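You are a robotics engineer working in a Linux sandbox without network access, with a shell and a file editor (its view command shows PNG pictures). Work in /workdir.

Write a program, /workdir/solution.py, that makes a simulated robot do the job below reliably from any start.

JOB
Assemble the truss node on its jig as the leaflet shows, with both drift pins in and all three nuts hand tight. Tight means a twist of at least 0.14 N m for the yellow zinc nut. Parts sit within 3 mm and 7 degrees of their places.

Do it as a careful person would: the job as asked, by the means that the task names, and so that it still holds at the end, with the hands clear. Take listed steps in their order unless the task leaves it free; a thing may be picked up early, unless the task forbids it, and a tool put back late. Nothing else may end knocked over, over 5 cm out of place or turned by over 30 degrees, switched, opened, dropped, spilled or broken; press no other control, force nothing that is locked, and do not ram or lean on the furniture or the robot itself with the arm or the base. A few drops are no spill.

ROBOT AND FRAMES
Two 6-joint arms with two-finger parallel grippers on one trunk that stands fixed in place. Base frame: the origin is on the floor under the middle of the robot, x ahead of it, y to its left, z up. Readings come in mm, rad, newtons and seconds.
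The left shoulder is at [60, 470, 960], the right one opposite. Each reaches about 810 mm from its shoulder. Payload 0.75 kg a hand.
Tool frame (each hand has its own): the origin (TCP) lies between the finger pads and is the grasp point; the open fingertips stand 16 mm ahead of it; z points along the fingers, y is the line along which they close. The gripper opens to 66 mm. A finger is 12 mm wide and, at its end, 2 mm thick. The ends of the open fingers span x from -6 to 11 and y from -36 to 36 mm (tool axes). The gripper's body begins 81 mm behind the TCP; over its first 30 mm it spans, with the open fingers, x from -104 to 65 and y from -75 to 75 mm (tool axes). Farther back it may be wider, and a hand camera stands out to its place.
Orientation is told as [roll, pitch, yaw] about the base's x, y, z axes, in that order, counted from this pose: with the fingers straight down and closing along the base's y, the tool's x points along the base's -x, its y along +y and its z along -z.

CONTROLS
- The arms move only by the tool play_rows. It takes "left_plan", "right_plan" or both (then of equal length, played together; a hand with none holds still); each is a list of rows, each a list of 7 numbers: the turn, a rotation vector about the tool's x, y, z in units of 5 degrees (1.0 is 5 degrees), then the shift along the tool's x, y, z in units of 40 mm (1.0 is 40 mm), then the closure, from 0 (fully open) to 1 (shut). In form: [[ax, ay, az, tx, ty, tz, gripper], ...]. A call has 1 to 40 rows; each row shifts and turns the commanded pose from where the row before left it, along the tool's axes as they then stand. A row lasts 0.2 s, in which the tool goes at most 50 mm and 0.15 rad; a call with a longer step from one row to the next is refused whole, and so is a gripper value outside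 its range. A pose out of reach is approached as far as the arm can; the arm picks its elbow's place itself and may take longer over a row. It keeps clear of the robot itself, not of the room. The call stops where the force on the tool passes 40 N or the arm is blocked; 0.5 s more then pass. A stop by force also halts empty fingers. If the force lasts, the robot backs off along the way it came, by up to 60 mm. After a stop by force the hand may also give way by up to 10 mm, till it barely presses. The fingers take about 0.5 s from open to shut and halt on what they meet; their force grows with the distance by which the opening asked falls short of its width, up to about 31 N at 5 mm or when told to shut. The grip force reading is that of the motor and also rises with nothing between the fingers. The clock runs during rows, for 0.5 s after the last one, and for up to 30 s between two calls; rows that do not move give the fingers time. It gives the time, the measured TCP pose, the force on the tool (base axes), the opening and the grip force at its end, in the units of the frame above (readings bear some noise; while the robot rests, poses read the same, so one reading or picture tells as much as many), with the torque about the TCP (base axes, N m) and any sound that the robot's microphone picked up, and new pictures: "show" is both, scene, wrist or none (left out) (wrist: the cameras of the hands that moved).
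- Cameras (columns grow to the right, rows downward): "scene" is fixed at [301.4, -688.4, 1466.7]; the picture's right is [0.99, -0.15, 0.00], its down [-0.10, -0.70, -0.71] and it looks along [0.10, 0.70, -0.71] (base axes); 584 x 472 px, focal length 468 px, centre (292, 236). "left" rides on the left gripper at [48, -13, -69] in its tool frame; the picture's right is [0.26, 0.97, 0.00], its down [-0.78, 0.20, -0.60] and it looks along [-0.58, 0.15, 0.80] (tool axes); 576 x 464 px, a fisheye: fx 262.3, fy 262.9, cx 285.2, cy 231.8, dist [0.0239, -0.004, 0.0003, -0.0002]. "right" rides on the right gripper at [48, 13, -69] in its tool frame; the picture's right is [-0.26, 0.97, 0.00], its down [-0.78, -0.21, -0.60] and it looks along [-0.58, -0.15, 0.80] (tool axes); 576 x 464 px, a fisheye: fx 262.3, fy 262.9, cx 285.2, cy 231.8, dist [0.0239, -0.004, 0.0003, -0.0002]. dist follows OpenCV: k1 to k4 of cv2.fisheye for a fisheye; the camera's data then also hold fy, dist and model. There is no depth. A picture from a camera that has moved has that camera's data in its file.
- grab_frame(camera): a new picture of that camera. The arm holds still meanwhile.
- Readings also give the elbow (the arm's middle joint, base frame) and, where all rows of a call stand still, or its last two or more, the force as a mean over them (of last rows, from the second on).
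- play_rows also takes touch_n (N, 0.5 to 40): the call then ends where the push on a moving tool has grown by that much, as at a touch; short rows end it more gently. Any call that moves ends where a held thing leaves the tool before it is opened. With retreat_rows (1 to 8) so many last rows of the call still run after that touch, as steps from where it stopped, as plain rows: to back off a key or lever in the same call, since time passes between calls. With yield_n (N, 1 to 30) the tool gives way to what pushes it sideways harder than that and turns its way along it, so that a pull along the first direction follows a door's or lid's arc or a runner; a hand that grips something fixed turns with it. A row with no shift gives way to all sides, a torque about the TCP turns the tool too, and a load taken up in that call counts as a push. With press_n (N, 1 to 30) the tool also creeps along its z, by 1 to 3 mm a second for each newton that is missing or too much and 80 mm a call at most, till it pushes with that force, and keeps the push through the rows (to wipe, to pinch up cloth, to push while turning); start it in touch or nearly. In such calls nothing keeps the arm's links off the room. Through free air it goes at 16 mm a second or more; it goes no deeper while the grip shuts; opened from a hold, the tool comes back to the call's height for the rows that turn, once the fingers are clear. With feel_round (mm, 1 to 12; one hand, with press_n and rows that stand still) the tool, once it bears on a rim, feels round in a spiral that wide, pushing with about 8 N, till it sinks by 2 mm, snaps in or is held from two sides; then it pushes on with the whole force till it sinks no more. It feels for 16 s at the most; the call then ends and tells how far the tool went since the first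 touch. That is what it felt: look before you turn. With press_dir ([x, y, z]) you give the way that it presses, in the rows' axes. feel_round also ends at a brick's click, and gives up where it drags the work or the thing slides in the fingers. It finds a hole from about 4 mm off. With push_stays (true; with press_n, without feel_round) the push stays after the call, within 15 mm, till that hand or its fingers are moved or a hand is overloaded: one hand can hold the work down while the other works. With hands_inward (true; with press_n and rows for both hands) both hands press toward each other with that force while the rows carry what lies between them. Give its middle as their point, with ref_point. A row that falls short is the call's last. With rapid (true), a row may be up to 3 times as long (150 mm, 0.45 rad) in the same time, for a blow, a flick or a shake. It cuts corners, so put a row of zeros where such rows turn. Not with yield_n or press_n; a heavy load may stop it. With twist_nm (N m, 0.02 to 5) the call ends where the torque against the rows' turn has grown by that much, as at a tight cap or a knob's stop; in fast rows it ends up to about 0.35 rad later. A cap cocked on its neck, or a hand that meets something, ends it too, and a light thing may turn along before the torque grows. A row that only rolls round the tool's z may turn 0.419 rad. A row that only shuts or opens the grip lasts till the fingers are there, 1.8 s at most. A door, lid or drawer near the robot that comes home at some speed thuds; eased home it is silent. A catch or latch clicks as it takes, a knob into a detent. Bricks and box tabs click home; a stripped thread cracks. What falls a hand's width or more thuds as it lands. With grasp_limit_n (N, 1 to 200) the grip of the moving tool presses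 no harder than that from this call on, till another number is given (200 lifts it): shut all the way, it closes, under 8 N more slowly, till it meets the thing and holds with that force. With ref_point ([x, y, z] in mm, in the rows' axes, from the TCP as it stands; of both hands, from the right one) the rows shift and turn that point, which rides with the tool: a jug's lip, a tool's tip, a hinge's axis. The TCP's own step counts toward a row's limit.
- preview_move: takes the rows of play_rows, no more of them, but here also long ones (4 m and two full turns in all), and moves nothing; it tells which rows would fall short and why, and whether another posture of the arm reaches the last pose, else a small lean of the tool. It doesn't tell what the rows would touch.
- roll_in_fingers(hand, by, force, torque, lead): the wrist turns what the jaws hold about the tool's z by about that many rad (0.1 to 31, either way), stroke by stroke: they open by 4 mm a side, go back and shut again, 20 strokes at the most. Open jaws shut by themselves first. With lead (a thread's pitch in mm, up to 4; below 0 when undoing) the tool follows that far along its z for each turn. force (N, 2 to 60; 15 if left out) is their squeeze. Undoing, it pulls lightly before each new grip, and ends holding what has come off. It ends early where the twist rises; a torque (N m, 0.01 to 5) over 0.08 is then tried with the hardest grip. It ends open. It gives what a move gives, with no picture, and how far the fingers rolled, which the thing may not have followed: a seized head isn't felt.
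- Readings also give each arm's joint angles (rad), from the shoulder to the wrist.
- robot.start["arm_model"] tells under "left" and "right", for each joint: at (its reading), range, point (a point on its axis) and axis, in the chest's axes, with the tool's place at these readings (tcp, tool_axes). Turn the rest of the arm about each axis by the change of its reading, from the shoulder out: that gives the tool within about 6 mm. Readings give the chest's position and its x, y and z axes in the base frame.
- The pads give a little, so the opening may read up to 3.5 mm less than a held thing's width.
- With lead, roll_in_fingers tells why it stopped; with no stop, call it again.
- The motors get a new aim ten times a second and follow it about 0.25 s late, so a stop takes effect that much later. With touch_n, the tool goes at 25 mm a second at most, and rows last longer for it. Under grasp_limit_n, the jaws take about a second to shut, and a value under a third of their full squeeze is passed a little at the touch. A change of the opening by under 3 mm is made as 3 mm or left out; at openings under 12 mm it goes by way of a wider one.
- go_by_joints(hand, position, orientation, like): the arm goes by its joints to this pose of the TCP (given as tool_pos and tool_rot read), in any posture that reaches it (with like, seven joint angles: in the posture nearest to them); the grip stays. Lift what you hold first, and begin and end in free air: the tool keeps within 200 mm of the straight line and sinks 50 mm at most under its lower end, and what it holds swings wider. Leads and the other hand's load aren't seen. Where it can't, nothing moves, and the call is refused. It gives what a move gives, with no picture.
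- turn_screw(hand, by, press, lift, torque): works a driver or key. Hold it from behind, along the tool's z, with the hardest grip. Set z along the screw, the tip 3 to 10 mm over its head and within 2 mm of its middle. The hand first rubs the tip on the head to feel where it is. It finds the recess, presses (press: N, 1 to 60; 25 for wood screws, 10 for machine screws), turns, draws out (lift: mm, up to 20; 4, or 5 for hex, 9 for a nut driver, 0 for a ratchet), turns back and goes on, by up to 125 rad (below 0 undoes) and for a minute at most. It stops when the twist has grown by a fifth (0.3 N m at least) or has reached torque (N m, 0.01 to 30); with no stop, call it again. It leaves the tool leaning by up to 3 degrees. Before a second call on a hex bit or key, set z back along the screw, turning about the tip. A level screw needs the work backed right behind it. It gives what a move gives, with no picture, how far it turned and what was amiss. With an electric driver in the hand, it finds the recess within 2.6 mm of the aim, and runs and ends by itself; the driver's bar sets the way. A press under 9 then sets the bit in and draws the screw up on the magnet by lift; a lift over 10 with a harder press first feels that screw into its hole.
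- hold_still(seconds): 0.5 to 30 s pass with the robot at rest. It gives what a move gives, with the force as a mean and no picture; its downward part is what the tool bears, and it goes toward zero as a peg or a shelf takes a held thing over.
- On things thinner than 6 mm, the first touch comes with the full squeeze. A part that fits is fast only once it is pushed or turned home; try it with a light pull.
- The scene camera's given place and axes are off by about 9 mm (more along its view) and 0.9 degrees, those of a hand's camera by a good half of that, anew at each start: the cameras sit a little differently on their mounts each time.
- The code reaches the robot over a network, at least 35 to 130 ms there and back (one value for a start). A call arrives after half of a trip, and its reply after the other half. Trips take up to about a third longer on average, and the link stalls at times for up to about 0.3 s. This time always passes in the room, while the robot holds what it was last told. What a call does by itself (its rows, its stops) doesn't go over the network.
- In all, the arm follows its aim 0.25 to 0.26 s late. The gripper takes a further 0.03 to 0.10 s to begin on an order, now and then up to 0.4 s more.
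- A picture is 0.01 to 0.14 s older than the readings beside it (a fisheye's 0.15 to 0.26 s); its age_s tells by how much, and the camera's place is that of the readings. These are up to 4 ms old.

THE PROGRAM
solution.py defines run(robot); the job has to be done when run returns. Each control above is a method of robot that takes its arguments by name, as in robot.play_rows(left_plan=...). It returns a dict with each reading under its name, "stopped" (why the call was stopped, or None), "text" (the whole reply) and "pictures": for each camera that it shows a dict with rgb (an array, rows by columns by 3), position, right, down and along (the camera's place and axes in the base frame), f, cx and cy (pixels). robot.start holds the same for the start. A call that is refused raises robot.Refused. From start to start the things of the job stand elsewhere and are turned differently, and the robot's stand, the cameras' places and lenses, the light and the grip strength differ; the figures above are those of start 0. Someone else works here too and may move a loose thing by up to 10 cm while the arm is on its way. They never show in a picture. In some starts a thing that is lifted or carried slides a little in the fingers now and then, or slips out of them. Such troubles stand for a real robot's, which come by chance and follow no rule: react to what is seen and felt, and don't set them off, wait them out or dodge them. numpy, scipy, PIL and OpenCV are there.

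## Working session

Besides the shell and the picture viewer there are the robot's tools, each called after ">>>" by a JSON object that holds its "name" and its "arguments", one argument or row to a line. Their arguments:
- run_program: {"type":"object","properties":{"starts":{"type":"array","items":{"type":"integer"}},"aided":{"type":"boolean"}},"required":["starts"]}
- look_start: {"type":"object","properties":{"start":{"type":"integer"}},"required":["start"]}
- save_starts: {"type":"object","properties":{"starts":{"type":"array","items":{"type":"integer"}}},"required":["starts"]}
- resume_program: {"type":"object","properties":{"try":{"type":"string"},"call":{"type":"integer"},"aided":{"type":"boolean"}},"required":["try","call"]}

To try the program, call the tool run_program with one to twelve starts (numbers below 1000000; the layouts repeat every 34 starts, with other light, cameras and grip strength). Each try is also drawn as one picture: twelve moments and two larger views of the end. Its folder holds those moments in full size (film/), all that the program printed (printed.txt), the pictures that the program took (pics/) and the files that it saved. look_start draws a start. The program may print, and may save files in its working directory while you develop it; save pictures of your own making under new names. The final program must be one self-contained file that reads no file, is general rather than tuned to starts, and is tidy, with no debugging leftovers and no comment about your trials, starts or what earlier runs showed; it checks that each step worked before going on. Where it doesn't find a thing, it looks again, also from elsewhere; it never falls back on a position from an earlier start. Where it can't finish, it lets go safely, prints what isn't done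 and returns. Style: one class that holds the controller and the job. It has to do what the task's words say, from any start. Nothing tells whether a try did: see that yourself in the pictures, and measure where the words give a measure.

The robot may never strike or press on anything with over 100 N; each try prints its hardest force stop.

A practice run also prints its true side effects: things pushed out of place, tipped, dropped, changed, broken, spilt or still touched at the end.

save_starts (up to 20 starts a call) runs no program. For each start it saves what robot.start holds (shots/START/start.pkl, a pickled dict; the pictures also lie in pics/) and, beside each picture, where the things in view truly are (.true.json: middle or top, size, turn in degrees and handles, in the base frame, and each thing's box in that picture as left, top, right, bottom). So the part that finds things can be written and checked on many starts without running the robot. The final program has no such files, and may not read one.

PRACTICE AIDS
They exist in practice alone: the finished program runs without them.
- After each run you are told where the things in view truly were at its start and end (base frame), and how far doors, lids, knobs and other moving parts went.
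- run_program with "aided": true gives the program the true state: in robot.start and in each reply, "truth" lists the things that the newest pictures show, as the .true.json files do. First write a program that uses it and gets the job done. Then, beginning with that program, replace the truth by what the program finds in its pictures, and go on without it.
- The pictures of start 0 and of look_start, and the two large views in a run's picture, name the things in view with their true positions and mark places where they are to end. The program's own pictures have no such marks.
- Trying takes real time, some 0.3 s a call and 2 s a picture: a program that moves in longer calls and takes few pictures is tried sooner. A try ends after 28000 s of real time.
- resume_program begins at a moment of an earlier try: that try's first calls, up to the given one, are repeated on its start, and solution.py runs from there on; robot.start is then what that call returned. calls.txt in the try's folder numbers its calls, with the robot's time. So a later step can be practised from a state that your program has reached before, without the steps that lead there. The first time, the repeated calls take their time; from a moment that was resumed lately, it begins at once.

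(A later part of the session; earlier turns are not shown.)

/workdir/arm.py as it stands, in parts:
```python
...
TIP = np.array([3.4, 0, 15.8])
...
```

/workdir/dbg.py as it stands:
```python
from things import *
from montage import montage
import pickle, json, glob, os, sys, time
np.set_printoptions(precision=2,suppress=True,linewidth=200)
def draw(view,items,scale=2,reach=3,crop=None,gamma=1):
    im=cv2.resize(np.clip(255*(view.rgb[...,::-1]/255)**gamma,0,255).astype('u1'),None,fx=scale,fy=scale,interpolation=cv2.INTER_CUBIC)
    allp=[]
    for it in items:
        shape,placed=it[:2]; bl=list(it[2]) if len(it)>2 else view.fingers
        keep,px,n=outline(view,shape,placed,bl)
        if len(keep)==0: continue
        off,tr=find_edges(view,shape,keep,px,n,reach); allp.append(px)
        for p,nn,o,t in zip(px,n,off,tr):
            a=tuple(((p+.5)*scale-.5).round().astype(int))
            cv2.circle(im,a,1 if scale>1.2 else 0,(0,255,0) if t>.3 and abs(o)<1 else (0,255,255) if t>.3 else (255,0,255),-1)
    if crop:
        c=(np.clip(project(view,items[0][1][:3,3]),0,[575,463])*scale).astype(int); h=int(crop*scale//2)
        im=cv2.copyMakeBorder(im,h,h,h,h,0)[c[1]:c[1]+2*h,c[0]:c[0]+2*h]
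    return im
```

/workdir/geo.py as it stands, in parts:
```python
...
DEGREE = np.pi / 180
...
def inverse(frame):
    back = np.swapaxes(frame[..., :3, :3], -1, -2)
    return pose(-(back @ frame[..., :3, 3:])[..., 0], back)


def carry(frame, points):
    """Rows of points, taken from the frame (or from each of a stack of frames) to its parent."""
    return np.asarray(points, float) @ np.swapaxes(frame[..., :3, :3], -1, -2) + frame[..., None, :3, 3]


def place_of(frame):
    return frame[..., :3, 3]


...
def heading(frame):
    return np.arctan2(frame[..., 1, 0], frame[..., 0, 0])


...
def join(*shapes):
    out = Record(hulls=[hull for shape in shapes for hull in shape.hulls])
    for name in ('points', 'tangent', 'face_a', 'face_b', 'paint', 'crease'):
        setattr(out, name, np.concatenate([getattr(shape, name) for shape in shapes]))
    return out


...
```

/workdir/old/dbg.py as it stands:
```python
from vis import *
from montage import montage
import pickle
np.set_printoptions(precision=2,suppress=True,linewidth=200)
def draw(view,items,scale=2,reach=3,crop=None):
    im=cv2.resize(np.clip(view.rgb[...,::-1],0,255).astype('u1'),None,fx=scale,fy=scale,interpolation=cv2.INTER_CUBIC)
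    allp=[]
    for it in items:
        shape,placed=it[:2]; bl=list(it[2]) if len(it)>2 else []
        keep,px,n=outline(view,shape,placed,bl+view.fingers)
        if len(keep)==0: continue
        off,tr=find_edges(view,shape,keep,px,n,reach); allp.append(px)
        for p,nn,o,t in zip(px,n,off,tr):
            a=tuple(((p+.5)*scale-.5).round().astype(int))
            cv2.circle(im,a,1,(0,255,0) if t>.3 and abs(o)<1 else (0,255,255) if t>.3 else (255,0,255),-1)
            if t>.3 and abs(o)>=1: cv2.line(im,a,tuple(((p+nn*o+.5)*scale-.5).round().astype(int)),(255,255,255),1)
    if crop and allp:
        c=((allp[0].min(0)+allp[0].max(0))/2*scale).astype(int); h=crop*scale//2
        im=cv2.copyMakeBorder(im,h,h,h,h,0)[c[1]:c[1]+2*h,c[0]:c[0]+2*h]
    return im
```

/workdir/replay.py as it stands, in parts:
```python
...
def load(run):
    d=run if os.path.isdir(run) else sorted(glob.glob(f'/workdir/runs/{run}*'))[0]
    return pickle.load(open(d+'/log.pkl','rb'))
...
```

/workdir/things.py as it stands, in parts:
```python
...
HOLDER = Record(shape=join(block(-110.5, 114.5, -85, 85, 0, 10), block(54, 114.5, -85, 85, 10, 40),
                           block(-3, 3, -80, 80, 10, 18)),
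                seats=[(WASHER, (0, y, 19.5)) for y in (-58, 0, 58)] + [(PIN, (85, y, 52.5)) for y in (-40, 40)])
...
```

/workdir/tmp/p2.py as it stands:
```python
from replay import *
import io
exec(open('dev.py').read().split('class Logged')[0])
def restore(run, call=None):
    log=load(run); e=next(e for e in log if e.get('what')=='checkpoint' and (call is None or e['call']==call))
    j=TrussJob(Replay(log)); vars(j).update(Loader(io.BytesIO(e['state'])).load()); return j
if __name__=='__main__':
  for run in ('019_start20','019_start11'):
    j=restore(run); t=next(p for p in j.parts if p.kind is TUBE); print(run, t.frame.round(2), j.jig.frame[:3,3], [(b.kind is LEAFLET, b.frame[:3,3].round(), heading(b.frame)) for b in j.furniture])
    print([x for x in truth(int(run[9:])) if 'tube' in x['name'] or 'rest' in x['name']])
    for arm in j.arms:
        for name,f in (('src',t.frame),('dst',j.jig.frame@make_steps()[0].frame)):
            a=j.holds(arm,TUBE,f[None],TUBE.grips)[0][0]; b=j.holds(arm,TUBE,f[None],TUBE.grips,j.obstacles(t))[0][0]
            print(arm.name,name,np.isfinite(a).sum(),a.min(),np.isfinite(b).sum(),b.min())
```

View /workdir/runs/027_start20/film.png

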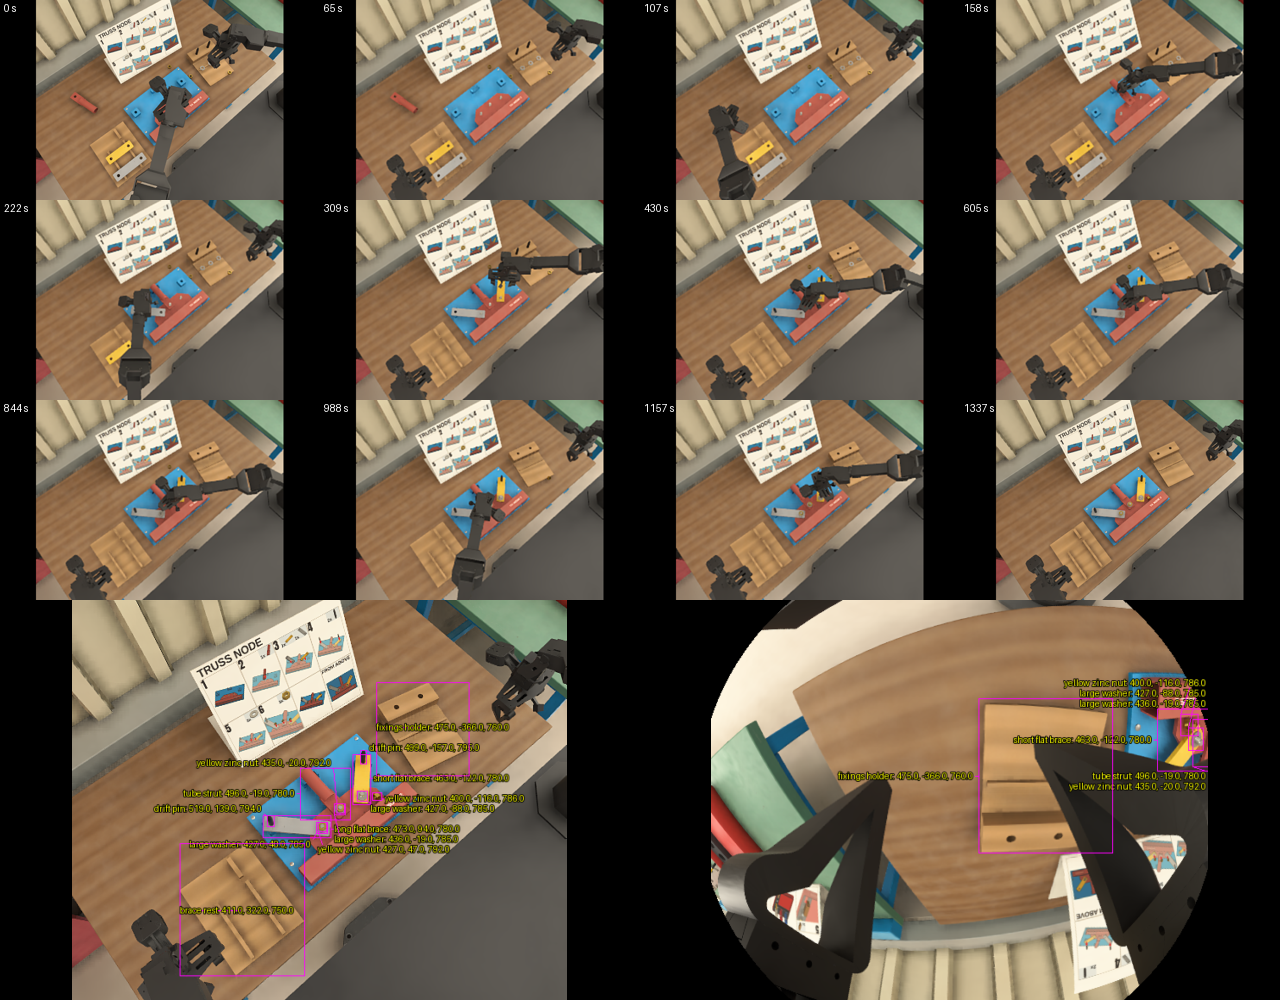

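```bash
cd /workdir && python show.py 027_start20 544 640 | cut -c1-170
```

```text
   jig v544 share 0.69 n 194 change [ 0.39  0.05 -0.07] [ 0.08  0.04 -0.04]
   inspect nut v544 share 0.70 n 56 change [-0.13  0.29 -0.08] at [427.49  47.76 791.97] onjig [67.09 67.43 51.92] yaw -152.0 lean 0.2
== right nut call 544 index 544
   plan nut held False right cost 0.10 -> right nut [ 67.18 -67.18  52.  ] toolz [-0. -0. -1.] took 0.2
   jig v549 share 1.00 n 9 change [0. 0. 0.] [0. 0. 0.]
   inspect nut v549 share 0.00 n 0 change [0. 0. 0.] at [ 373.23 -408.76  753.58] onjig [  10.98 -388.87   13.75] yaw 65.6 lean 0.0
   mishap {}
   go lift miss [-0.22  0.16 -0.53] turn [0.   0.06 0.1 ] z 845.2
== right nut call 550 index 550
   jig v553 share 0.74 n 74 change [ 0.09  0.03 -0.04] [ 0.    0.   -0.04]
   jig v556 share 0.76 n 151 change [ 0.35 -0.26 -0.09] [-0.02  0.03  0.1 ]
   parts [('long brace', [473.0, 94.0, 780.0], np.float32(0.98)), ('short brace', [464.0, -121.0, 780.0], np.float32(0.84)), ('washer', [428.0, 47.0, 786.0], np.float32(0
   plan nut held False right cost 0.12 -> right nut [ 67.18 -67.18  52.  ] toolz [ 0.  0. -1.] took 0.1
   jig v559 share 0.91 n 11 change [0. 0. 0.] [0. 0. 0.]
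   inspect nut v559 share 0.65 n 52 change [-0.6   0.81  1.13] at [ 350.89 -384.15  751.12] onjig [ -11.29 -364.17   11.29] yaw 102.5 lean 7.1
   plan nut held False right cost 0.55 -> right nut [ 67.18 -67.18  52.  ] toolz [-0.12  0.03 -0.99] took 0.1
   go pick miss [-1.77 -0.19 -0.23] turn [ 0.04  0.18 -0.03] z 785.4
   go settle miss [ 1.14 -0.1  -0.27] turn [-0.08 -0.3   0.21] z 775.4
   go settle miss [ 0.05  0.13 -0.48] turn [-0.08  0.03  0.11] z 775.4
   go pick miss [1.99 0.53 2.25] turn [-0.35 -0.11 -0.01] z 763.4
   go pick miss [2.07 0.49 3.62] turn [-0.27 -0.32 -0.13] z 761.9
   go lift miss [ 0.4  -0.06  0.24] turn [0.02 0.02 0.17] z 800.6
   jig v567 share 0.90 n 18 change [0. 0. 0.] [0. 0. 0.]
   held nut v567 share 0.46 n 35 change [0.46 0.4  0.88] [1.41 0.63 1.17] w 18.3
   plan nut held True right cost 0.03 -> right nut [ 67.18 -67.18  52.  ] toolz [ 0. -0.  1.] took 0.0
   jig v570 share 0.69 n 131 change [-0.31  0.14 -0.04] [0.11 0.04 0.  ]
   held nut v570 share 0.45 n 34 change [-0.1   0.04  0.3 ] [ 0.16  1.06 -0.28] w 18.0
   go place miss [-0.2  -0.15  1.35] turn [-0.02  0.49 -0.02] z 825.8
   jig v572 share 0.68 n 107 change [-0.15 -0.08 -0.01] [ 0.03 -0.02  0.  ]
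   held nut v572 share 0.44 n 33 change [-0.18  0.01  0.17] [ 0.04  0.39 -0.17] w 18.0
   go settle miss [0.77 1.43 3.66] turn [ 0.34 -0.15 -0.22] z 823.0
   go settle miss [1.25 2.87 2.95] turn [ 0.21 -0.98  0.2 ] z 823.0
   go settle miss [1.19 2.87 2.9 ] turn [ 0.33 -0.67 -0.04] z 823.0
   go settle miss [0.4  1.51 2.53] turn [ 0.16 -0.34 -0.2 ] z 823.0
   go enter miss [0.61 3.46 6.98] turn [ 0.25 -0.83 -0.31] z 815.5
   go enter miss [ 1.2  -2.48 -1.97] turn [ 0.13  0.31 -0.09] z 827.5
   go enter miss [-0.3  -2.14 -4.6 ] turn [-0.2   0.78  0.27] z 827.0
   enter {'ok': False, 'aside': (0, 0)}
   jig v581 share 0.65 n 103 change [ 0.14 -0.19  0.06] [ 0.01 -0.    0.03]
   held nut v581 share 0.71 n 47 change [ 7.15 -0.15 -3.24] [  0.11 -21.37   0.17] w 18.0
   go settle miss [-1.79 -3.99 -3.95] turn [-0.33  0.21 -0.07] z 817.6
   go settle miss [-0.4  -2.15  4.42] turn [ 0.13 -0.19  0.13] z 817.6
   go settle miss [-4.81 -4.9  -4.28] turn [-0.22  0.73 -0.08] z 817.6
   go settle miss [-1.93 -0.61  3.25] turn [-0.06 -0.34 -0.23] z 817.6
   go enter miss [-3.75 -3.7  -2.53] turn [-0.16  0.8   0.34] z 810.1
   go enter miss [-5.73 -6.75  0.11] turn [-0.24  0.34  0.01] z 822.1
   go enter miss [-3.3  -5.43 -8.54] turn [-0.4   0.93 -0.2 ] z 821.6
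   enter {'ok': False, 'aside': (0, 0)}
   jig v590 share 0.68 n 132 change [-0.05 -0.1   0.04] [-0.03 -0.04 -0.01]
   held nut v590 share 0.46 n 32 change [ 3.66  0.13 -5.83] [ 0.06 -0.82  0.05] w 18.3
   go settle miss [-5.24 -7.7  -3.61] turn [-0.18  0.4  -0.04] z 810.9
   go settle miss [-4.27 -5.06  4.49] turn [ 0.13 -0.22 -0.14] z 810.9
   go settle miss [-4.05 -4.5   0.3 ] turn [ 0.16 -0.22 -0.11] z 810.9
   go settle miss [-5.19 -5.25  0.65] turn [-0.05  0.16 -0.13] z 810.9
   go enter miss [-4.69 -4.81  4.11] turn [ 0.12 -0.03 -0.14] z 803.4
   go enter miss [-10.44  -8.79  -2.19] turn [-0.11  0.36  0.12] z 815.4
   go enter miss [-3.57 -3.28  1.29] turn [-0.03 -0.45 -0.02] z 814.9
   enter {'ok': False, 'aside': (1.2, 0)}
   jig v599 share 0.69 n 135 change [-0.03  0.01  0.01] [ 0.01  0.   -0.01]
   held nut v599 share 0.56 n 30 change [ 0.43  0.01 -0.55] [ 0.11 -0.64 -0.12] w 18.3
   go settle miss [-4.37 -8.96 -2.41] turn [-0.33  0.76  0.59] z 810.2
   go settle miss [-4.02 -7.88 -2.88] turn [-0.35  0.41  0.08] z 810.2
   go settle miss [-4.09 -7.74 -1.36] turn [-0.02  0.08  0.04] z 810.2
   go settle miss [-3.79 -6.14  1.49] turn [0.08 0.   0.5 ] z 810.2
   go enter miss [-3.39 -5.28  4.32] turn [0.19 0.03 0.62] z 802.7
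   go enter miss [-11.14  -6.07  -0.73] turn [ 0.09 -0.   -0.13] z 814.7
   go enter miss [-8.01 -2.62  3.37] turn [ 0.01 -0.48 -0.47] z 814.2
   enter {'ok': False, 'aside': (-1.2, 0)}
   jig v608 share 0.68 n 135 change [ 0.04 -0.11 -0.43] [ 0.05 -0.03  0.01]
   held nut v608 share 0.36 n 28 change [ 0.24  0.06 -0.18] [-0.01  0.75  0.12] w 18.0
   go settle miss [-6.53 -2.07  3.57] turn [ 0.37 -0.27  0.18] z 810.0
   go settle miss [-6.38 -1.9   3.41] turn [ 0.35 -0.46 -0.04] z 810.0
   go settle miss [-3.32 -6.52 -2.61] turn [-0.14  0.05  0.08] z 810.0
   go settle miss [-4.48 -6.61 -2.59] turn [-0.16  0.15  0.16] z 810.0
   go enter miss [-2.19 -4.74  4.43] turn [ 0.16 -0.44  0.33] z 802.5
   go enter miss [-8.91 -9.02 -3.06] turn [-0.06  0.38  0.05] z 814.5
   go enter miss [-4.33 -3.58  2.06] turn [ 0.02 -0.2   0.01] z 814.0
   enter {'ok': False, 'aside': (0, 1.2)}
   jig v617 share 0.67 n 131 change [-0.01 -0.18  0.51] [ 0.    0.04 -0.01]
   held nut v617 share 0.64 n 35 change [ 1.21 -0.04  0.49] [ 0.07 -0.18  0.02] w 18.0
   go settle miss [-5.29 -8.84 -6.83] turn [-0.07  0.68 -0.23] z 810.0
   go settle miss [-3.77 -4.24  4.47] turn [ 0.29 -0.18  0.06] z 810.0
   go settle miss [-5.11 -7.   -5.38] turn [-0.46  0.2  -0.01] z 810.0
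   go settle miss [-4.57 -6.02  0.27] turn [0.08 0.03 0.16] z 810.0
   go enter miss [-3.94 -4.18  1.3 ] turn [-0.11 -0.53  0.11] z 802.5
   go enter miss [-10.56  -9.54  -5.24] turn [ 0.07  0.94 -0.08] z 814.5
   enter {'ok': True, 'aside': (0, -1.2)}
   go place miss [1.9  1.72 7.33] turn [-0.07 -0.59 -0.14] z 809.1
   go let_go miss [-5.9 -5.1 -7.6] turn [-0.01  0.91  0.18] z 860.0
   jig v629 share 0.71 n 252 change [ 0.23  0.56 -0.55] [-0.04 -0.03 -0.07]
   inspect nut v629 share 0.14 n 11 change [0. 0. 0.] at [428.07 -86.92 801.98] onjig [ 67.18 -67.18  62.  ] yaw 155.2 lean 0.0
   mishap {}
== right nut call 629 index 629
   jig v632 share 0.64 n 257 change [0.69 0.81 0.55] [-0.12  0.17 -0.03]
   jig v635 share 0.59 n 323 change [-0.26 -0.38 -0.28] [-0.   -0.06  0.03]
   parts [('long brace', [473.0, 94.0, 781.0], np.float32(0.98)), ('short brace', [464.0, -121.0, 780.0], np.float32(0.84)), ('washer', [427.0, 47.0, 786.0], np.float32(0
   plan nut held False right cost 1.80 -> right nut [ 67.18 -67.18  52.  ] toolz [-0.13  0.91 -0.4 ] took 0.1
   jig v638 share 0.54 n 180 change [-0.3  -0.58 -0.29] [ 0.09 -0.06 -0.06]
   inspect nut v638 share 0.66 n 52 change [-0.14 -0.1  -0.14] at [ 401.15 -116.88  786.4 ] onjig [ 40.13 -97.02  46.41] yaw -177.7 lean 87.5
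   plan nut held False right cost inf -> right nut [ 67.18 -67.18  52.  ] toolz [-0.61  0.79 -0.04] took 0.3
   mishap {}
== right nut call 638 index 638
   plan nut held False left cost inf -> right nut [ 67.18 -67.18  52.  ] toolz [-0.61  0.79 -0.04] took 0.4
   mishap {}
== right nut call 638 index 638
```

```bash
cd /workdir && cat > tmp/f1.py <<'EOF'
from replay import *
log=load(sys.argv[1]); a,b=map(int,sys.argv[2:4]); i=-1
for e in log:
    if e['name']!='note':
        i+=1
        if 'o' in e and 't' in e['o']: o=e['o']
    if a<=i<=b and e.get('what')=='follow':
        print(i,e['by'],'F' if e['free'] else '-','dq',((e['way'][-1]-e['q0'])*1000).round().astype(int),'err',((e['q']-e['way'][-1])*1000).round().astype(int),'lag',((e['aim']-e['q'])*1000).round().astype(int),'drift',(e['drift']*1000).round().astype(int),np.round(o[e['arm']+'_contact_force']).astype(int))
EOF
python tmp/f1.py 027_start20 565 600 | sed 's/  */ /g'; python views.py 027_start20 559 567 572 581 590 599 -s=2 -crop=110 -c=3
```

```text
566 go F dq [ 0 -101 -9 -11 110 15] err [ 0 0 -2 0 2 3] lag [ 0 -24 -9 -1 4 0] drift [ 1 1 0 0 0 -2] [ 0 0 -4]
569 travel F dq [ 552 486 -1055 -46 468 -1030] err [-1 -4 9 0 -6 -2] lag [ 3 -3 -23 -2 10 0] drift [ 1 2 -4 0 3 1] [-5 -5 0]
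571 go F dq [ -5 14 29 15 -55 -6] err [ 2 3 -11 -5 15 3] lag [ -3 -8 7 7 -16 -5] drift [ 0 0 1 2 -5 0] [0 0 8]
573 go F dq [ -4 -4 23 10 -31 -5] err [ 2 -4 -6 -4 4 1] lag [ -4 -38 9 9 -13 -4] drift [-1 0 4 4 -7 -1] [6 6 0]
574 go F dq [-2 4 6 4 -4 -1] err [ 0 -6 2 6 -12 1] lag [-3 0 4 1 1 -4] drift [-1 4 3 1 -1 -1] [ 2 3 10]
575 go F dq [ 0 6 -2 -6 12 -1] err [ 2 -4 -3 1 -6 1] lag [ -5 0 -11 -1 9 -5] drift [-2 5 3 1 3 -1] [-3 -3 6]
576 go F dq [-2 4 3 -1 6 -1] err [ 1 -4 -2 1 -1 -2] lag [-5 3 7 -2 7 -1] drift [-3 7 4 0 3 -1] [1 1 9]
577 go - dq [ -1 15 8 0 -16 1] err [ 2 -11 -3 4 0 -4] lag [-7 12 9 -5 -1 5] drift [-3 7 4 0 3 -1] [ 3 6 11]
578 swing - dq [ 0 -8 40 -30 -45 714] err [ -4 -11 8 -2 4 -6] lag [ 3 -24 -2 1 -6 8] drift [-3 7 4 0 3 -1] [5 3 3]
579 go - dq [ 4 -7 -17 2 23 7] err [-4 4 0 -1 2 -6] lag [ 3 -39 -13 4 4 7] drift [-3 7 4 0 3 -1] [ 2 2 -3]
580 go F dq [ 2 16 -36 27 42 -704] err [-1 11 -4 -4 7 5] lag [ 0 -10 -9 7 0 -9] drift [-3 2 6 2 -1 -4] [-6 -6 1]
582 go F dq [ 69 375 -681 -171 621 62] err [-3 4 5 3 -4 -3] lag [ 3 -12 -16 -3 9 -5] drift [-1 0 4 1 1 -4] [-2 -2 0]
583 go F dq [ 3 -4 -5 -3 4 3] err [ -2 1 -18 -2 13 -2] lag [ 3 -45 4 0 -5 1] drift [ 0 -1 13 1 0 -3] [ 0 0 -2]
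584 go F dq [ 2 -1 18 2 -13 2] err [ 2 -8 33 -1 -11 3] lag [ 0 -3 -21 4 8 -3] drift [ 0 3 3 2 5 -3] [-7 -8 1]
585 go F dq [ -2 8 -33 1 11 -3] err [ 1 2 -17 4 10 -4] lag [ -2 -44 7 0 -7 -2] drift [ 0 3 11 2 0 -3] [ 0 0 -3]
586 go - dq [ -1 11 17 -3 -22 6] err [ 2 4 3 -3 7 8] lag [ -4 -10 4 3 -9 -8] drift [ 0 3 11 2 0 -3] [ 5 6 10]
587 swing - dq [-88 -4 -3 206 6 620] err [ 2 -15 30 0 -19 -2] lag [ -4 -29 -30 5 17 2] drift [ 0 3 11 2 0 -3] [11 9 -2]
588 go - dq [ -2 -5 -30 1 39 4] err [-3 -6 10 4 1 -2] lag [ 1 -38 -11 0 5 2] drift [ 0 3 11 2 0 -3] [ 0 0 -2]
589 go F dq [ 89 6 -10 -207 -14 -630] err [-1 16 1 -1 1 -3] lag [ 3 -21 -2 1 -3 -3] drift [ 0 -5 10 3 0 -2] [4 4 1]
591 go F dq [ 3 4 -1 -4 -7 5] err [-2 -4 21 -1 -9 0] lag [ 4 -12 -22 1 7 1] drift [ 1 -3 0 3 4 -2] [4 5 3]
592 go F dq [ 2 4 -21 1 9 0] err [ 0 -11 5 0 2 -3] lag [ 3 -36 -16 0 1 5] drift [ 1 3 -2 3 3 0] [ 0 0 -2]
593 go F dq [ 0 11 -5 0 -2 3] err [ 1 -1 -1 -1 -2 -2] lag [ 3 -9 -14 1 4 5] drift [ 1 3 -1 3 3 1] [-8 -8 0]
594 go F dq [-1 1 1 1 2 2] err [ 1 1 -6 0 7 -2] lag [ 2 -11 -9 0 1 6] drift [ 1 3 -1 3 3 2] [-7 -8 1]
595 go - dq [ -1 11 6 1 -20 4] err [ 1 -10 5 -1 4 -2] lag [ 2 1 -9 1 -3 7] drift [ 1 3 -1 3 3 2] [-6 -7 8]
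596 swing - dq [-92 10 -5 210 10 625] err [ 4 9 -32 3 18 10] lag [ -5 -18 18 3 -17 -5] drift [ 1 3 -1 3 3 2] [-8 -7 4]
597 go - dq [ -4 -29 32 -2 1 -9] err [ 1 -15 37 3 -16 2] lag [ -1 -23 -42 -1 24 -2] drift [ 1 3 -1 3 3 2] [10 10 -2]
598 go F dq [ 91 16 -37 -212 2 -627] err [ 0 2 -11 4 3 -1] lag [ 4 -40 -3 -4 -1 0] drift [1 3 4 1 2 3] [-2 -1 -2]
600 go F dq [ 3 7 11 -6 -1 6] err [ -4 12 -14 -2 16 6] lag [ 8 -22 15 1 -9 0] drift [ 4 -4 11 2 -3 0] [-7 -8 0]
```

View /workdir/tmp/o.png

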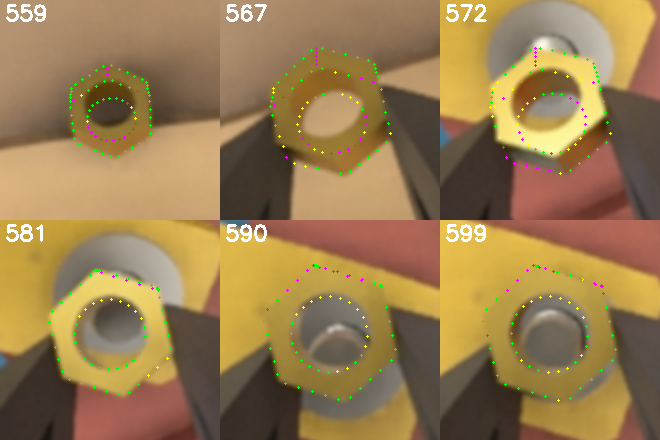

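```bash
cd /workdir && cat > tmp/f2.py <<'EOF'
from replay import *
for run in sys.argv[1:]:
  for d in sorted(glob.glob(f'runs/{run}*')):
    log=load(d); i=-1; seq=[]; lab=''
    for e in log:
        if e['name']!='note':
            i+=1
            if 'o' in e and 't' in e['o']: o=e['o']
            if 'o' in e and e['name']=='play_rows' and 'enter' in ' '.join(e['stack'])+' ' or 0: pass
        w=e.get('what')
        if w=='checkpoint': lab=e['label']; seq=[]
        if w=='follow': seq.append((e['by'],o[e['arm']+'_tool_pos'][2],o[e['arm']+'_contact_force'][2],o[e['arm']+'_width'],e['arm']))
        if w=='go' and e['by']=='enter': seq[-1]=seq[-1]+(e['miss'].round(1),)
        if (w=='enter' or w=='mishap') and 'nut' in lab and len(seq)>2:
            k=max([n for n,x in enumerate(seq) if x[0]=='swing'],default=None)
            if k and len(seq[k-1])>5: print(d[5:],i,lab,seq[k][4],e.get('ok'),'press miss',seq[k-1][5],'z',[(round(x[1]-seq[k-1][1],1),round(x[2])) for x in seq[k-1:k+2]])
EOF
python tmp/f2.py 027; python show.py 027_start20 185 200 | cut -c1-140;  python show.py 027_start20 282 300 | cut -c1-170
```

```text
027_start0 332 middle nut right True press miss [ 0.3 -0.2  2.9] z [(0.0, 6), (0.6, 1), (0.8, -22)]
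027_start0 460 left nut right True press miss [ 0.2 -0.4  3.5] z [(0.0, 12), (2.0, 6), (2.2, -13)]
027_start0 548 right nut right False press miss [2.4 2.1 4.3] z [(0.0, 7), (1.8, 3), (11.5, -4)]
027_start0 556 right nut right True press miss [0.1 0.4 2.8] z [(0.0, 11), (1.7, 4), (1.9, -21)]
027_start11 418 middle nut left True press miss [-0.6  0.2  3.3] z [(0.0, 5), (0.1, -4), (1.7, -20)]
027_start11 499 left nut left True press miss [-0.   0.2  4.1] z [(0.0, 7), (-0.7, 0), (-0.1, -17)]
027_start11 590 right nut right True press miss [4.  2.2 8.9] z [(0.0, 1), (-4.7, -2), (-3.0, -17)]
027_start15 401 middle nut right True press miss [0.5 0.4 3. ] z [(0.0, 5), (0.1, 5), (0.6, -22)]
027_start15 525 left nut right True press miss [0.6 0.8 3. ] z [(0.0, 10), (0.1, 3), (0.4, -20)]
027_start15 748 right nut right True press miss [0.1 0.1 3.7] z [(0.0, 9), (-0.1, -3), (0.3, -21)]
027_start20 345 middle nut right True press miss [0.  0.1 3.6] z [(0.0, 10), (-0.5, 7), (0.3, -17)]
027_start20 580 right nut right False press miss [0.6 3.5 7. ] z [(0.0, 11), (-3.6, 3), (2.7, -3)]
027_start20 589 right nut right False press miss [-3.7 -3.7 -2.5] z [(0.0, 10), (3.7, -2), (16.6, -2)]
027_start20 598 right nut right False press miss [-4.7 -4.8  4.1] z [(0.0, 8), (1.1, 4), (7.5, -2)]
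027_start20 607 right nut right False press miss [-3.4 -5.3  4.3] z [(0.0, 6), (2.3, -1), (8.9, -3)]
027_start20 616 right nut right False press miss [-2.2 -4.7  4.4] z [(0.0, 10), (-2.2, 6), (6.3, -3)]
027_start20 624 right nut right True press miss [-3.9 -4.2  1.3] z [(0.0, 4), (0.1, 7), (7.1, -4)]
027_start20 629 right nut right None press miss [-3.9 -4.2  1.3] z [(0.0, 4), (0.1, 7), (7.1, -4)]
   jig v185 share 0.82 n 22 change [0. 0. 0.] [0. 0. 0.]
   held drift pin v185 share 0.86 n 81 change [1.91 0.09 0.77] [ 0.06 -1.35 -0.26] w 12.1
   go settle miss [ 0.    0.07 -0.3 ] turn [ 0.04 -0.08 -0.01] z 861.6
   go enter miss [2.47 2.52 8.55] turn [ 0.03 -1.22 -0.1 ] z 850.6
   jig v188 share 0.82 n 21 change [0. 0. 0.] [0. 0. 0.]
   held drift pin v188 share 0.85 n 80 change [ 0.03  0.02 -0.12] [-0.01  0.54 -0.1 ] w 12.1
   go enter miss [ 1.87 -0.56 -1.69] turn [ 0.33  0.28 -0.  ] z 865.5
   enter {'ok': False, 'aside': (0, 0)}
   jig v190 share 0.85 n 21 change [0. 0. 0.] [0. 0. 0.]
   held drift pin v190 share 0.90 n 85 change [ 0.15  0.03 -0.05] [-0.   -0.6  -0.09] w 12.1
   go settle miss [-0.53 -0.2   0.78] turn [-0.21  0.08 -0.07] z 861.6
   go enter miss [0.34 1.35 4.31] turn [-0.2  -0.58 -0.03] z 850.6
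   jig v193 share 0.78 n 25 change [0. 0. 0.] [0. 0. 0.]
   held drift pin v193 share 0.89 n 74 change [ 0.05  0.02 -0.21] [-0.1   0.8   0.09] w 12.1
   go enter miss [-1.62  0.6   1.68] turn [ 0.09 -0.04 -0.19] z 865.6
   enter {'ok': False, 'aside': (0, 0)}
   jig v195 share 0.82 n 21 change [0. 0. 0.] [0. 0. 0.]
   held drift pin v195 share 0.91 n 86 change [ 0.08 -0.01  0.01] [-0.03 -0.6  -0.02] w 12.1
   go settle miss [-0.65  1.91  0.18] turn [-0.27 -0.43  0.01] z 861.6
   go settle miss [-1.02 -1.18 -1.99] turn [-0.17  0.38 -0.23] z 861.6
   go settle miss [ 1.41 -1.27 -0.31] turn [ 0.4  -0.08  0.2 ] z 861.6
   go settle miss [-0.23 -0.35 -1.56] turn [-0.16  0.26  0.25] z 861.6
   go enter miss [-0.67  0.95  1.23] turn [-0.36  0.06  0.12] z 850.6
== right washer call 282 index 282
   plan washer held False right cost 1.86 -> right washer [ 67.18 -67.18  45.5 ] toolz [-0.07 -0.05 -1.  ] took 0.2
   jig v285 share 1.00 n 9 change [0. 0. 0.] [0. 0. 0.]
   inspect washer v285 share 0.41 n 28 change [-4.74  1.01 -0.15] at [ 472.07 -424.03  758.69] onjig [ 109.77 -404.56   18.84] yaw -131.8 lean 0.0
   mishap {}
   go lift miss [-0.65  0.13 -0.51] turn [-0.02 -0.08 -0.13] z 855.0
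== right washer call 286 index 286
   jig v289 share 0.63 n 73 change [0.57 0.66 0.54] [-0.03  0.15 -0.15]
   jig v292 share 0.54 n 112 change [ 0.16 -0.3  -0.45] [0.   0.01 0.01]
   parts [('long brace', [473.0, 94.0, 780.0], np.float32(0.98)), ('short brace', [464.0, -121.0, 780.0], np.float32(0.84)), ('washer', [428.0, 48.0, 786.0], np.float32(0
   plan washer held False right cost 5.71 -> right washer [ 67.18 -67.18  45.5 ] toolz [-0.69  0.24 -0.68] took 0.5
   jig v295 share 0.86 n 46 change [0. 0. 0.] [0. 0. 0.]
   inspect washer v295 share 0.76 n 41 change [-1.27  0.3  -0.66] at [ 468.86 -424.02  756.16] onjig [ 106.52 -404.52   16.32] yaw 88.3 lean 29.3
   plan washer held False right cost inf -> right washer [ 67.18 -67.18  45.5 ] toolz [-0.4   0.6  -0.69] took 0.4
   mishap {}
   go lift miss [ 0.9  -0.72 -0.66] turn [ 0.01 -0.32 -0.23] z 848.6
== right washer call 296 index 296
   plan washer held False left cost inf -> right washer [ 67.18 -67.18  45.5 ] toolz [-0.4   0.6  -0.69] took 0.5
   mishap {}
== right washer call 296 index 296
   jig v299 share 0.65 n 74 change [-0.1   0.01 -0.22] [-0.02 -0.04  0.02]
```

```bash
cd /workdir && for s in 0 11 20; do echo S$s; python show.py 027_start$s | grep -E "inspect (drift|washer)|plan (drift|washer).* False|go (pick|lift)" | awk '/inspect drift/{f=1} f' | grep -vE "onjig \[ *(1[35][0-9]|6[67]|7[45])\.[0-9]+ +-?(1[35][0-9]|6[678]|0|1)\." | cut -c1-112 | sed 's/  */ /g' | grep -vE "go lift" | awk '!(/plan/ && prev ~ /plan/){print} {prev=$0}' | head -22; done; python views.py 027_start20 185 285 295 -c=3 -s=0.8
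```

```text
S0
 inspect drift pin v183 share 0.87 n 57 change [-2.16 0.16 0.91] at [ 475.48 -296.47 793.07] onjig [ 114.35
 plan drift pin held False right cost 3.20 -> left drift pin [159.1 159.1 54.5] toolz [ 0.37 -0.8 -0.47] too
 go pick miss [-0.39 -0.95 -1.15] turn [ 0.16 0.02 -0.09] z 845.3
 go pick miss [-0.46 0.68 -0.11] turn [-0.26 0.35 0.4 ] z 823.3
 plan drift pin held False right cost 0.05 -> right drift pin [ 137.89 -137.89 54.5 ] toolz [ 0.32 -0.11 -0.
 inspect drift pin v211 share 0.82 n 57 change [-0.03 -0.37 -1.41] at [ 467.95 -375.14 794.45] onjig [ 106.95
 plan drift pin held False right cost 0.10 -> right drift pin [ 137.89 -137.89 54.5 ] toolz [ 0.32 -0.12 -0.
 go pick miss [-1.32 0.19 -1.23] turn [ 0.05 0.32 -0.05] z 837.9
 go pick miss [ 1.55 -0.51 0.29] turn [ 0.11 -0.42 0.06] z 815.9
 plan washer held False right cost 0.54 -> middle washer [75. 0. 45.5] toolz [ 0.07 0.05 -1. ] took 0.2
 inspect washer v235 share 0.77 n 55 change [ 0.31 -0.44 -1.19] at [ 394.61 -269.82 759.26] onjig [ 33.51 -2
 plan washer held False right cost 0.56 -> middle washer [75. 0. 45.5] toolz [ 0.08 0.04 -1. ] took 0.2
 go pick miss [ 0.45 -0.73 -0.63] turn [-0.04 0.05 0.08] z 796.3
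 go pick miss [-0.83 -0.84 -0.25] turn [-0.02 0.18 -0.24] z 773.3
 plan washer held False right cost 2.08 -> left washer [67.18 67.18 45.5 ] toolz [-0.31 -0.14 -0.94] took 0.2
 inspect washer v267 share 1.00 n 56 change [-4.51 0.44 -0.45] at [ 383.88 -326.4 760.51] onjig [ 22.92 -3
 plan washer held False right cost 2.08 -> left washer [67.18 67.18 45.5 ] toolz [-0.31 -0.14 -0.94] took 0.1
 go pick miss [0.69 0.04 0.42] turn [ 0.04 -0.16 0.11] z 796.5
 go pick miss [-1.77 -0.26 0.3 ] turn [-0.05 0.73 0.04] z 773.5
 plan washer held False right cost 2.25 -> right washer [ 67.18 -67.18 45.5 ] toolz [-0.09 -0.01 -1. ] took 
 inspect washer v290 share 0.85 n 58 change [-6.94 2.7 -0.29] at [ 375.85 -381.99 760.77] onjig [ 15.01 -3
 plan washer held False right cost 2.26 -> right washer [ 67.18 -67.18 45.5 ] toolz [-0.09 -0.01 -1. ] took 
S11
 inspect drift pin v151 share 0.91 n 61 change [-0.64 0.28 -0.04] at [ 625.06 -119.63 793.18] onjig [ 214.96
 plan drift pin held False right cost 3.34 -> None [ 0. -110. 58.3] toolz [ 0.45 0.23 -0.87] took 0.9
 go pick miss [-0.64 -1.06 -0.31] turn [0.1 0.15 0.23] z 841.7
 go pick miss [-0.05 0.32 0.29] turn [-0.04 0.29 0.02] z 819.7
 plan drift pin held False left cost 0.41 -> left drift pin [159.1 159.1 54.5] toolz [ 0.87 0. -0.5 ] took
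 inspect drift pin v174 share 0.87 n 90 change [1.27 0.39 0.77] at [410.94 23.06 799.03] onjig [ 1.27 -109.
 plan drift pin held False left cost 0.50 -> left drift pin [159.1 159.1 54.5] toolz [ 0.86 0.02 -0.51] took
 go pick miss [-1.25 0.06 -1.29] turn [ 0.06 -0.26 0.01] z 825.8
 go pick miss [1.17 0.84 0.05] turn [ 0.06 -0.07 -0.38] z 803.8
 plan drift pin held False right cost 0.03 -> right drift pin [ 137.89 -137.89 54.5 ] toolz [ 0.47 0.17 -0.
 inspect drift pin v202 share 0.90 n 61 change [ 1.62 1.12 -0.57] at [ 628.08 -199. 794.68] onjig [ 217.96
 plan drift pin held False right cost 0.05 -> right drift pin [ 137.89 -137.89 54.5 ] toolz [ 0.47 0.16 -0.
 go pick miss [-0.97 -0.91 0.42] turn [ 0.18 0.24 -0. ] z 838.0
 go pick miss [ 0.27 0.36 -0.04] turn [ 0.07 -0.24 0.01] z 816.0
 plan washer held False right cost 3.64 -> None [ -0. -110. 53.5] toolz [ 0.13 0.11 -0.98] took 1.8
 inspect washer v225 share 0.69 n 50 change [-0.15 0.23 -1.67] at [ 539.95 -103.85 758.87] onjig [ 130.14 -2
 plan washer held False right cost 3.65 -> None [ -0. -110. 53.5] toolz [ 0.13 0.11 -0.98] took 1.0
 go pick miss [-1.5 0.17 -1.49] turn [-0.23 0.18 0.05] z 796.5
 go pick miss [0.55 0.67 2.07] turn [ 0.16 -0.49 -0.01] z 773.5
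 plan washer held False left cost 0.51 -> middle washer [75. -0. 45.5] toolz [ 0. -0. -1.] took 0.2
 inspect washer v246 share 0.77 n 54 change [-0.57 -0.57 -1.07] at [409.08 22.1 792.35] onjig [ -0.57 -110.
 plan washer held False left cost 2.50 -> middle washer [75. -0. 45.5] toolz [-0. 0. -1.] took 0.2
S20
 inspect drift pin v171 share 0.79 n 51 change [-1.08 2.26 -1.28] at [ 571.42 -334.25 790.58] onjig [ 209.34
 plan drift pin held False right cost 2.56 -> left drift pin [159.1 159.1 54.5] toolz [ 0.37 -0.78 -0.5 ] too
 go pick miss [1.11 0.63 0.76] turn [-0.16 0.26 0.52] z 843.2
 go pick miss [0.79 0.3 2.85] turn [-0.09 -0.15 0.01] z 821.2
 go pick miss [-1.6 -0.45 1.51] turn [ 0.15 -0.02 -0.15] z 819.7
 inspect drift pin v207 share 0.97 n 62 change [-1.02 0.92 0.86] at [518.36 140.88 795.45] onjig [158.08 160
 plan drift pin held False right cost 0.01 -> right drift pin [ 137.89 -137.89 54.5 ] toolz [ 0.34 0.06 -0.
 inspect drift pin v210 share 0.91 n 60 change [-0.85 0.2 1.01] at [ 562.28 -415.65 792.59] onjig [ 199.89
 plan drift pin held False right cost 0.15 -> right drift pin [ 137.89 -137.89 54.5 ] toolz [ 0.33 0.08 -0.
 go pick miss [ 0.57 -2.56 0.69] turn [0.29 0.04 0.44] z 836.0
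 go pick miss [0.55 1.2 0.08] turn [ 0.02 -0.07 -0.2 ] z 814.0
 plan washer held False right cost 1.63 -> middle washer [75. -0. 45.5] toolz [ 0.06 0.07 -1. ] took 0.2
 inspect washer v235 share 0.73 n 51 change [-0.55 0.31 -0.02] at [ 488.8 -308.83 758.63] onjig [ 126.81 -2
 plan washer held False right cost 1.61 -> middle washer [75. -0. 45.5] toolz [ 0.08 0.04 -1. ] took 0.2
 go pick miss [ 1.32 -0.01 1.3 ] turn [-0.1 -0.22 0.21] z 795.7
 go pick miss [-1.21 0.74 -2.27] turn [0.24 0.23 0.1 ] z 772.7
 plan washer held False right cost 2.44 -> left washer [67.18 67.18 45.5 ] toolz [-0.32 -0.11 -0.94] took 0.2
 inspect washer v261 share 1.00 n 56 change [-7.39 1.38 0.5 ] at [ 475.62 -365.65 759.05] onjig [ 113.51 -3
 plan washer held False right cost 2.96 -> left washer [67.18 67.18 45.5 ] toolz [-0.28 -0.19 -0.94] took 0.1
 go pick miss [ 0.8 1.02 -0.51] turn [-0.2 -0.14 -0.01] z 795.0
 go pick miss [-0.64 0.79 1.93] turn [ 0.07 0.16 -0.16] z 772.0
 plan washer held False right cost 1.86 -> right washer [ 67.18 -67.18 45.5 ] toolz [-0.07 -0.05 -1. ] took 
```

View /workdir/tmp/o.png

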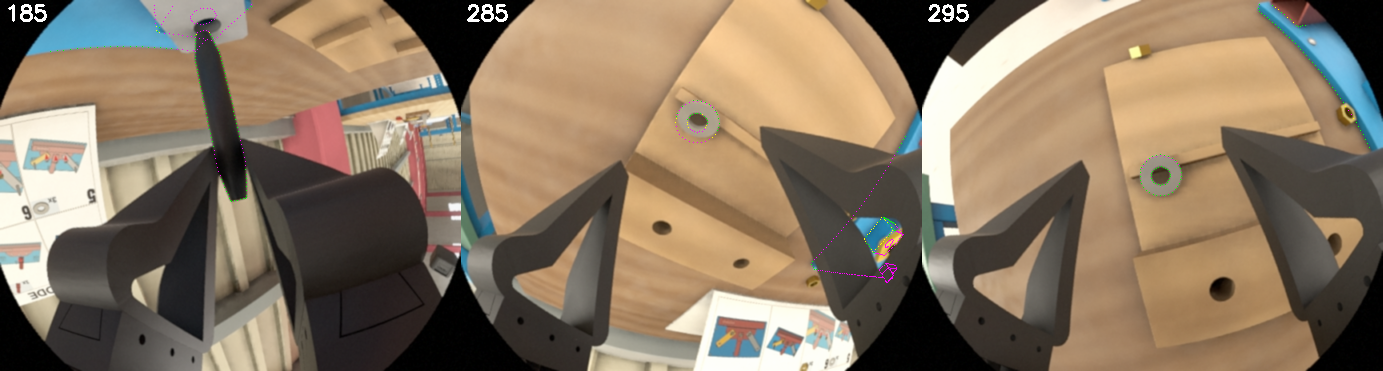

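```bash
cd /workdir && cat > tmp/h1.py <<'EOF'
__import__('sys').path.append('tmp')
from p2 import *
for run in ('027_start0','027_start20','027_start11','027_start15'):
    log=load(run); call=next(e['call'] for e in log if e.get('what')=='checkpoint' and 'washer' in e['label']); j=restore(run,call)
    H=next(b for b in j.furniture if b.kind is HOLDER).frame; print(run,place_of(H).round(1),round(heading(H)/DEGREE,1)); i=-1
    for e in log:
        if e['name']!='note':
            i+=1
            if e['name']=='play_rows' and 'pick' in e['stack'] and 'set_fingers' in e['stack'] and m['kind']=='washer':
                a=m['arm']; T=inverse(H)@m['tool']; o=e['o']
                if abs(T[0,3])<20: print('  ',i,'tip',carry(T,[TIP])[0].round(1),'closing',T[:3,1].round(2),'z',T[:3,2].round(2),'w',o[a+'_width'],'F',o[a+'_contact_force'])
        elif e.get('what')=='plan': m=e
EOF
python tmp/h1.py; python show.py 027_start20 235 246 -v | cut -c1-150;  python views.py 027_start20 235 242 261 -c=3 -s=0.8
```

```text
027_start0 [ 388.5 -327.2  740.2] -5.5
   239 tip [ 1.6 58.4 18.1] closing [-0.59  0.81  0.  ] z [ 0.07  0.05 -1.  ] w 25.2 F [0.1, -1.6, 3.0]
   271 tip [-6.7 -0.8 20.6] closing [-0.48  0.88  0.  ] z [-0.3  -0.16 -0.94] w 24.9 F [-3.5, -1.2, 4.5]
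   294 tip [ -8.5 -56.   19.6] closing [-0.23  0.97  0.  ] z [-0.08 -0.02 -1.  ] w 24.9 F [-1.4, 0.0, 6.5]
027_start20 [ 483.1 -367.   739.9] -6.1
   239 tip [ 0.6 59.1 17.7] closing [-0.51  0.86 -0.  ] z [ 0.08  0.04 -1.  ] w 27.0 F [-1.3, 0.1, 2.5]
   265 tip [-9.4 -0.9 19.4] closing [-0.65  0.76 -0.  ] z [-0.26 -0.22 -0.94] w 25.1 F [2.6, 1.2, 3.8]
   310 tip [ -9.6 -57.4  18.3] closing [ 0.16  0.99 -0.02] z [-0.62  0.08 -0.78] w 25.1 F [-5.6, -0.2, 2.8]
027_start11 [ 541.5 -162.2  740. ] 1.5
   230 tip [ 1.9 59.9 18.3] closing [-0.63  0.78  0.  ] z [ 0.13  0.11 -0.98] w 26.4 F [-4.3, -3.0, 4.3]
   278 tip [ 1.5  1.4 19.1] closing [-0.58  0.82  0.  ] z [ 0.07  0.05 -1.  ] w 26.8 F [3.7, 1.6, 7.1]
   327 tip [ -1.4 -54.5  20.8] closing [-0.87  0.49  0.  ] z [ 0.25  0.44 -0.87] w 24.8 F [0.5, -0.5, 3.4]
027_start15 [ 511.  -392.6  740. ] 0.4
   305 tip [ 1.3 58.9 18.9] closing [-0.18  0.98 -0.  ] z [ 0.09  0.02 -1.  ] w 26.2 F [1.0, -0.2, 9.1]
   333 tip [ 2.8  0.9 19.9] closing [-0.11  0.99 -0.  ] z [ 0.26  0.03 -0.97] w 26.4 F [-1.9, -1.4, 6.8]
   359 tip [ -0.6 -57.1  18.6] closing [-0.1  1.  -0. ] z [-0.09 -0.01 -1.  ] w 26.4 F [-4.0, -1.0, 4.8]
   jig v235 share 0.83 n 36 change [0. 0. 0.] [0. 0. 0.]
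   inspect washer v235 share 0.73 n 51 change [-0.55  0.31 -0.02] at [ 488.8  -308.83  758.63] onjig [ 126.81 -289.6    18.71] yaw -155.3 lean 0.0
   plan washer held False right cost 1.61 -> middle washer [75.  -0.  45.5] toolz [ 0.08  0.04 -1.  ] took 0.2
236 play_rows go/follow/follow/play 4 t 404.3 right [490.5, -310.4, 798.7] w 66.0 F [0.2, -0.2, 2.6] 
   go pick miss [ 1.32 -0.01  1.3 ] turn [-0.1  -0.22  0.21] z 795.7
237 play_rows go/follow/follow/play 5 t 405.9 right [489.0, -309.4, 787.3] w 38.1 F [0.1, -0.3, 3.4] 
   go settle miss [-0.25  0.99 -0.09] turn [0.28 0.08 0.14] z 785.7
238 play_rows go/follow/follow/play 7 t 407.9 right [488.2, -309.8, 772.2] w 38.1 F [0.4, 0.0, 2.5] 
   go pick miss [-1.21  0.74 -2.27] turn [0.24 0.23 0.1 ] z 772.7
239 play_rows attempt/pick/set_fingers/play 2 t 409.1 right [488.7, -309.3, 772.1] w 27.0 F [-1.3, 0.1, 2.5] 
240 play_rows go/follow/follow/play 7 t 411.0 right [488.6, -308.5, 807.2] w 26.7 F [1.0, -0.6, -3.1] 
   go lift miss [0.18 0.45 0.26] turn [-0.19 -0.11  0.28] z 805.3
   jig v241 share 0.59 n 21 change [0. 0. 0.] [0. 0. 0.]
   held washer v241 share 0.65 n 42 change [-0.81 -0.07 -0.71] [-0.18 -0.34  0.16] w 26.7
   plan washer held True right cost 1.27 -> middle washer [75.  -0.  45.5] toolz [-0.  0.  1.] took 0.0
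242 go_by_joints attempt/place/travel/set_aim 0 t 412.2 right [489.0, -308.3, 808.2] w 26.7 F [0.9, 1.7, -3.7] 
243 play_rows travel/follow/follow/play 20 t 416.8 right [435.4, -20.1, 833.7] w 26.7 F [-0.4, -0.3, 1.8] 
   jig v244 share 0.58 n 171 change [-0.18  0.12 -0.08] [-0.06 -0.01  0.04]
   held washer v244 share 0.66 n 44 change [-0.03  0.05 -0.07] [0.13 0.   0.01] w 26.7
245 play_rows go/follow/follow/play 6 t 418.9 right [438.4, -23.3, 817.4] w 26.7 F [-0.7, 1.2, 1.7] 
   go place miss [ 0.89 -1.29 -1.38] turn [ 0.04 -0.    0.02] z 817.0
   jig v246 share 0.57 n 151 change [ 0.02 -0.16  0.02] [ 0.03  0.03 -0.02]
   held washer v246 share 0.64 n 42 change [-0.05 -0.   -0.02] [-0.05  0.43 -0.01] w 26.7Traceback (most recent call last):
  File "/workdir/views.py", line 19, in <module>
    views(a[0],[int(x) for x in a[1:]],float(opt.get('s',1)),int(opt.get('crop',0)) or None,int(opt.get('c',2)))
    ~~~~~^^^^^^^^^^^^^^^^^^^^^^^^^^^^^^^^^^^^^^^^^^^^^^^^^^^^^^^^^^^^^^^^^^^^^^^^^^^^^^^^^^^^^^^^^^^^^^^^^^^^^^^
  File "/workdir/views.py", line 7, in views
    o=full(calls[i]['o']); cam=list(o['pictures'])[0]; v=make_view(o['pictures'][cam]); items=[]
                               ~~~~~~~~~~~~~~~~~~~^^^
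IndexError: list index out of range
```

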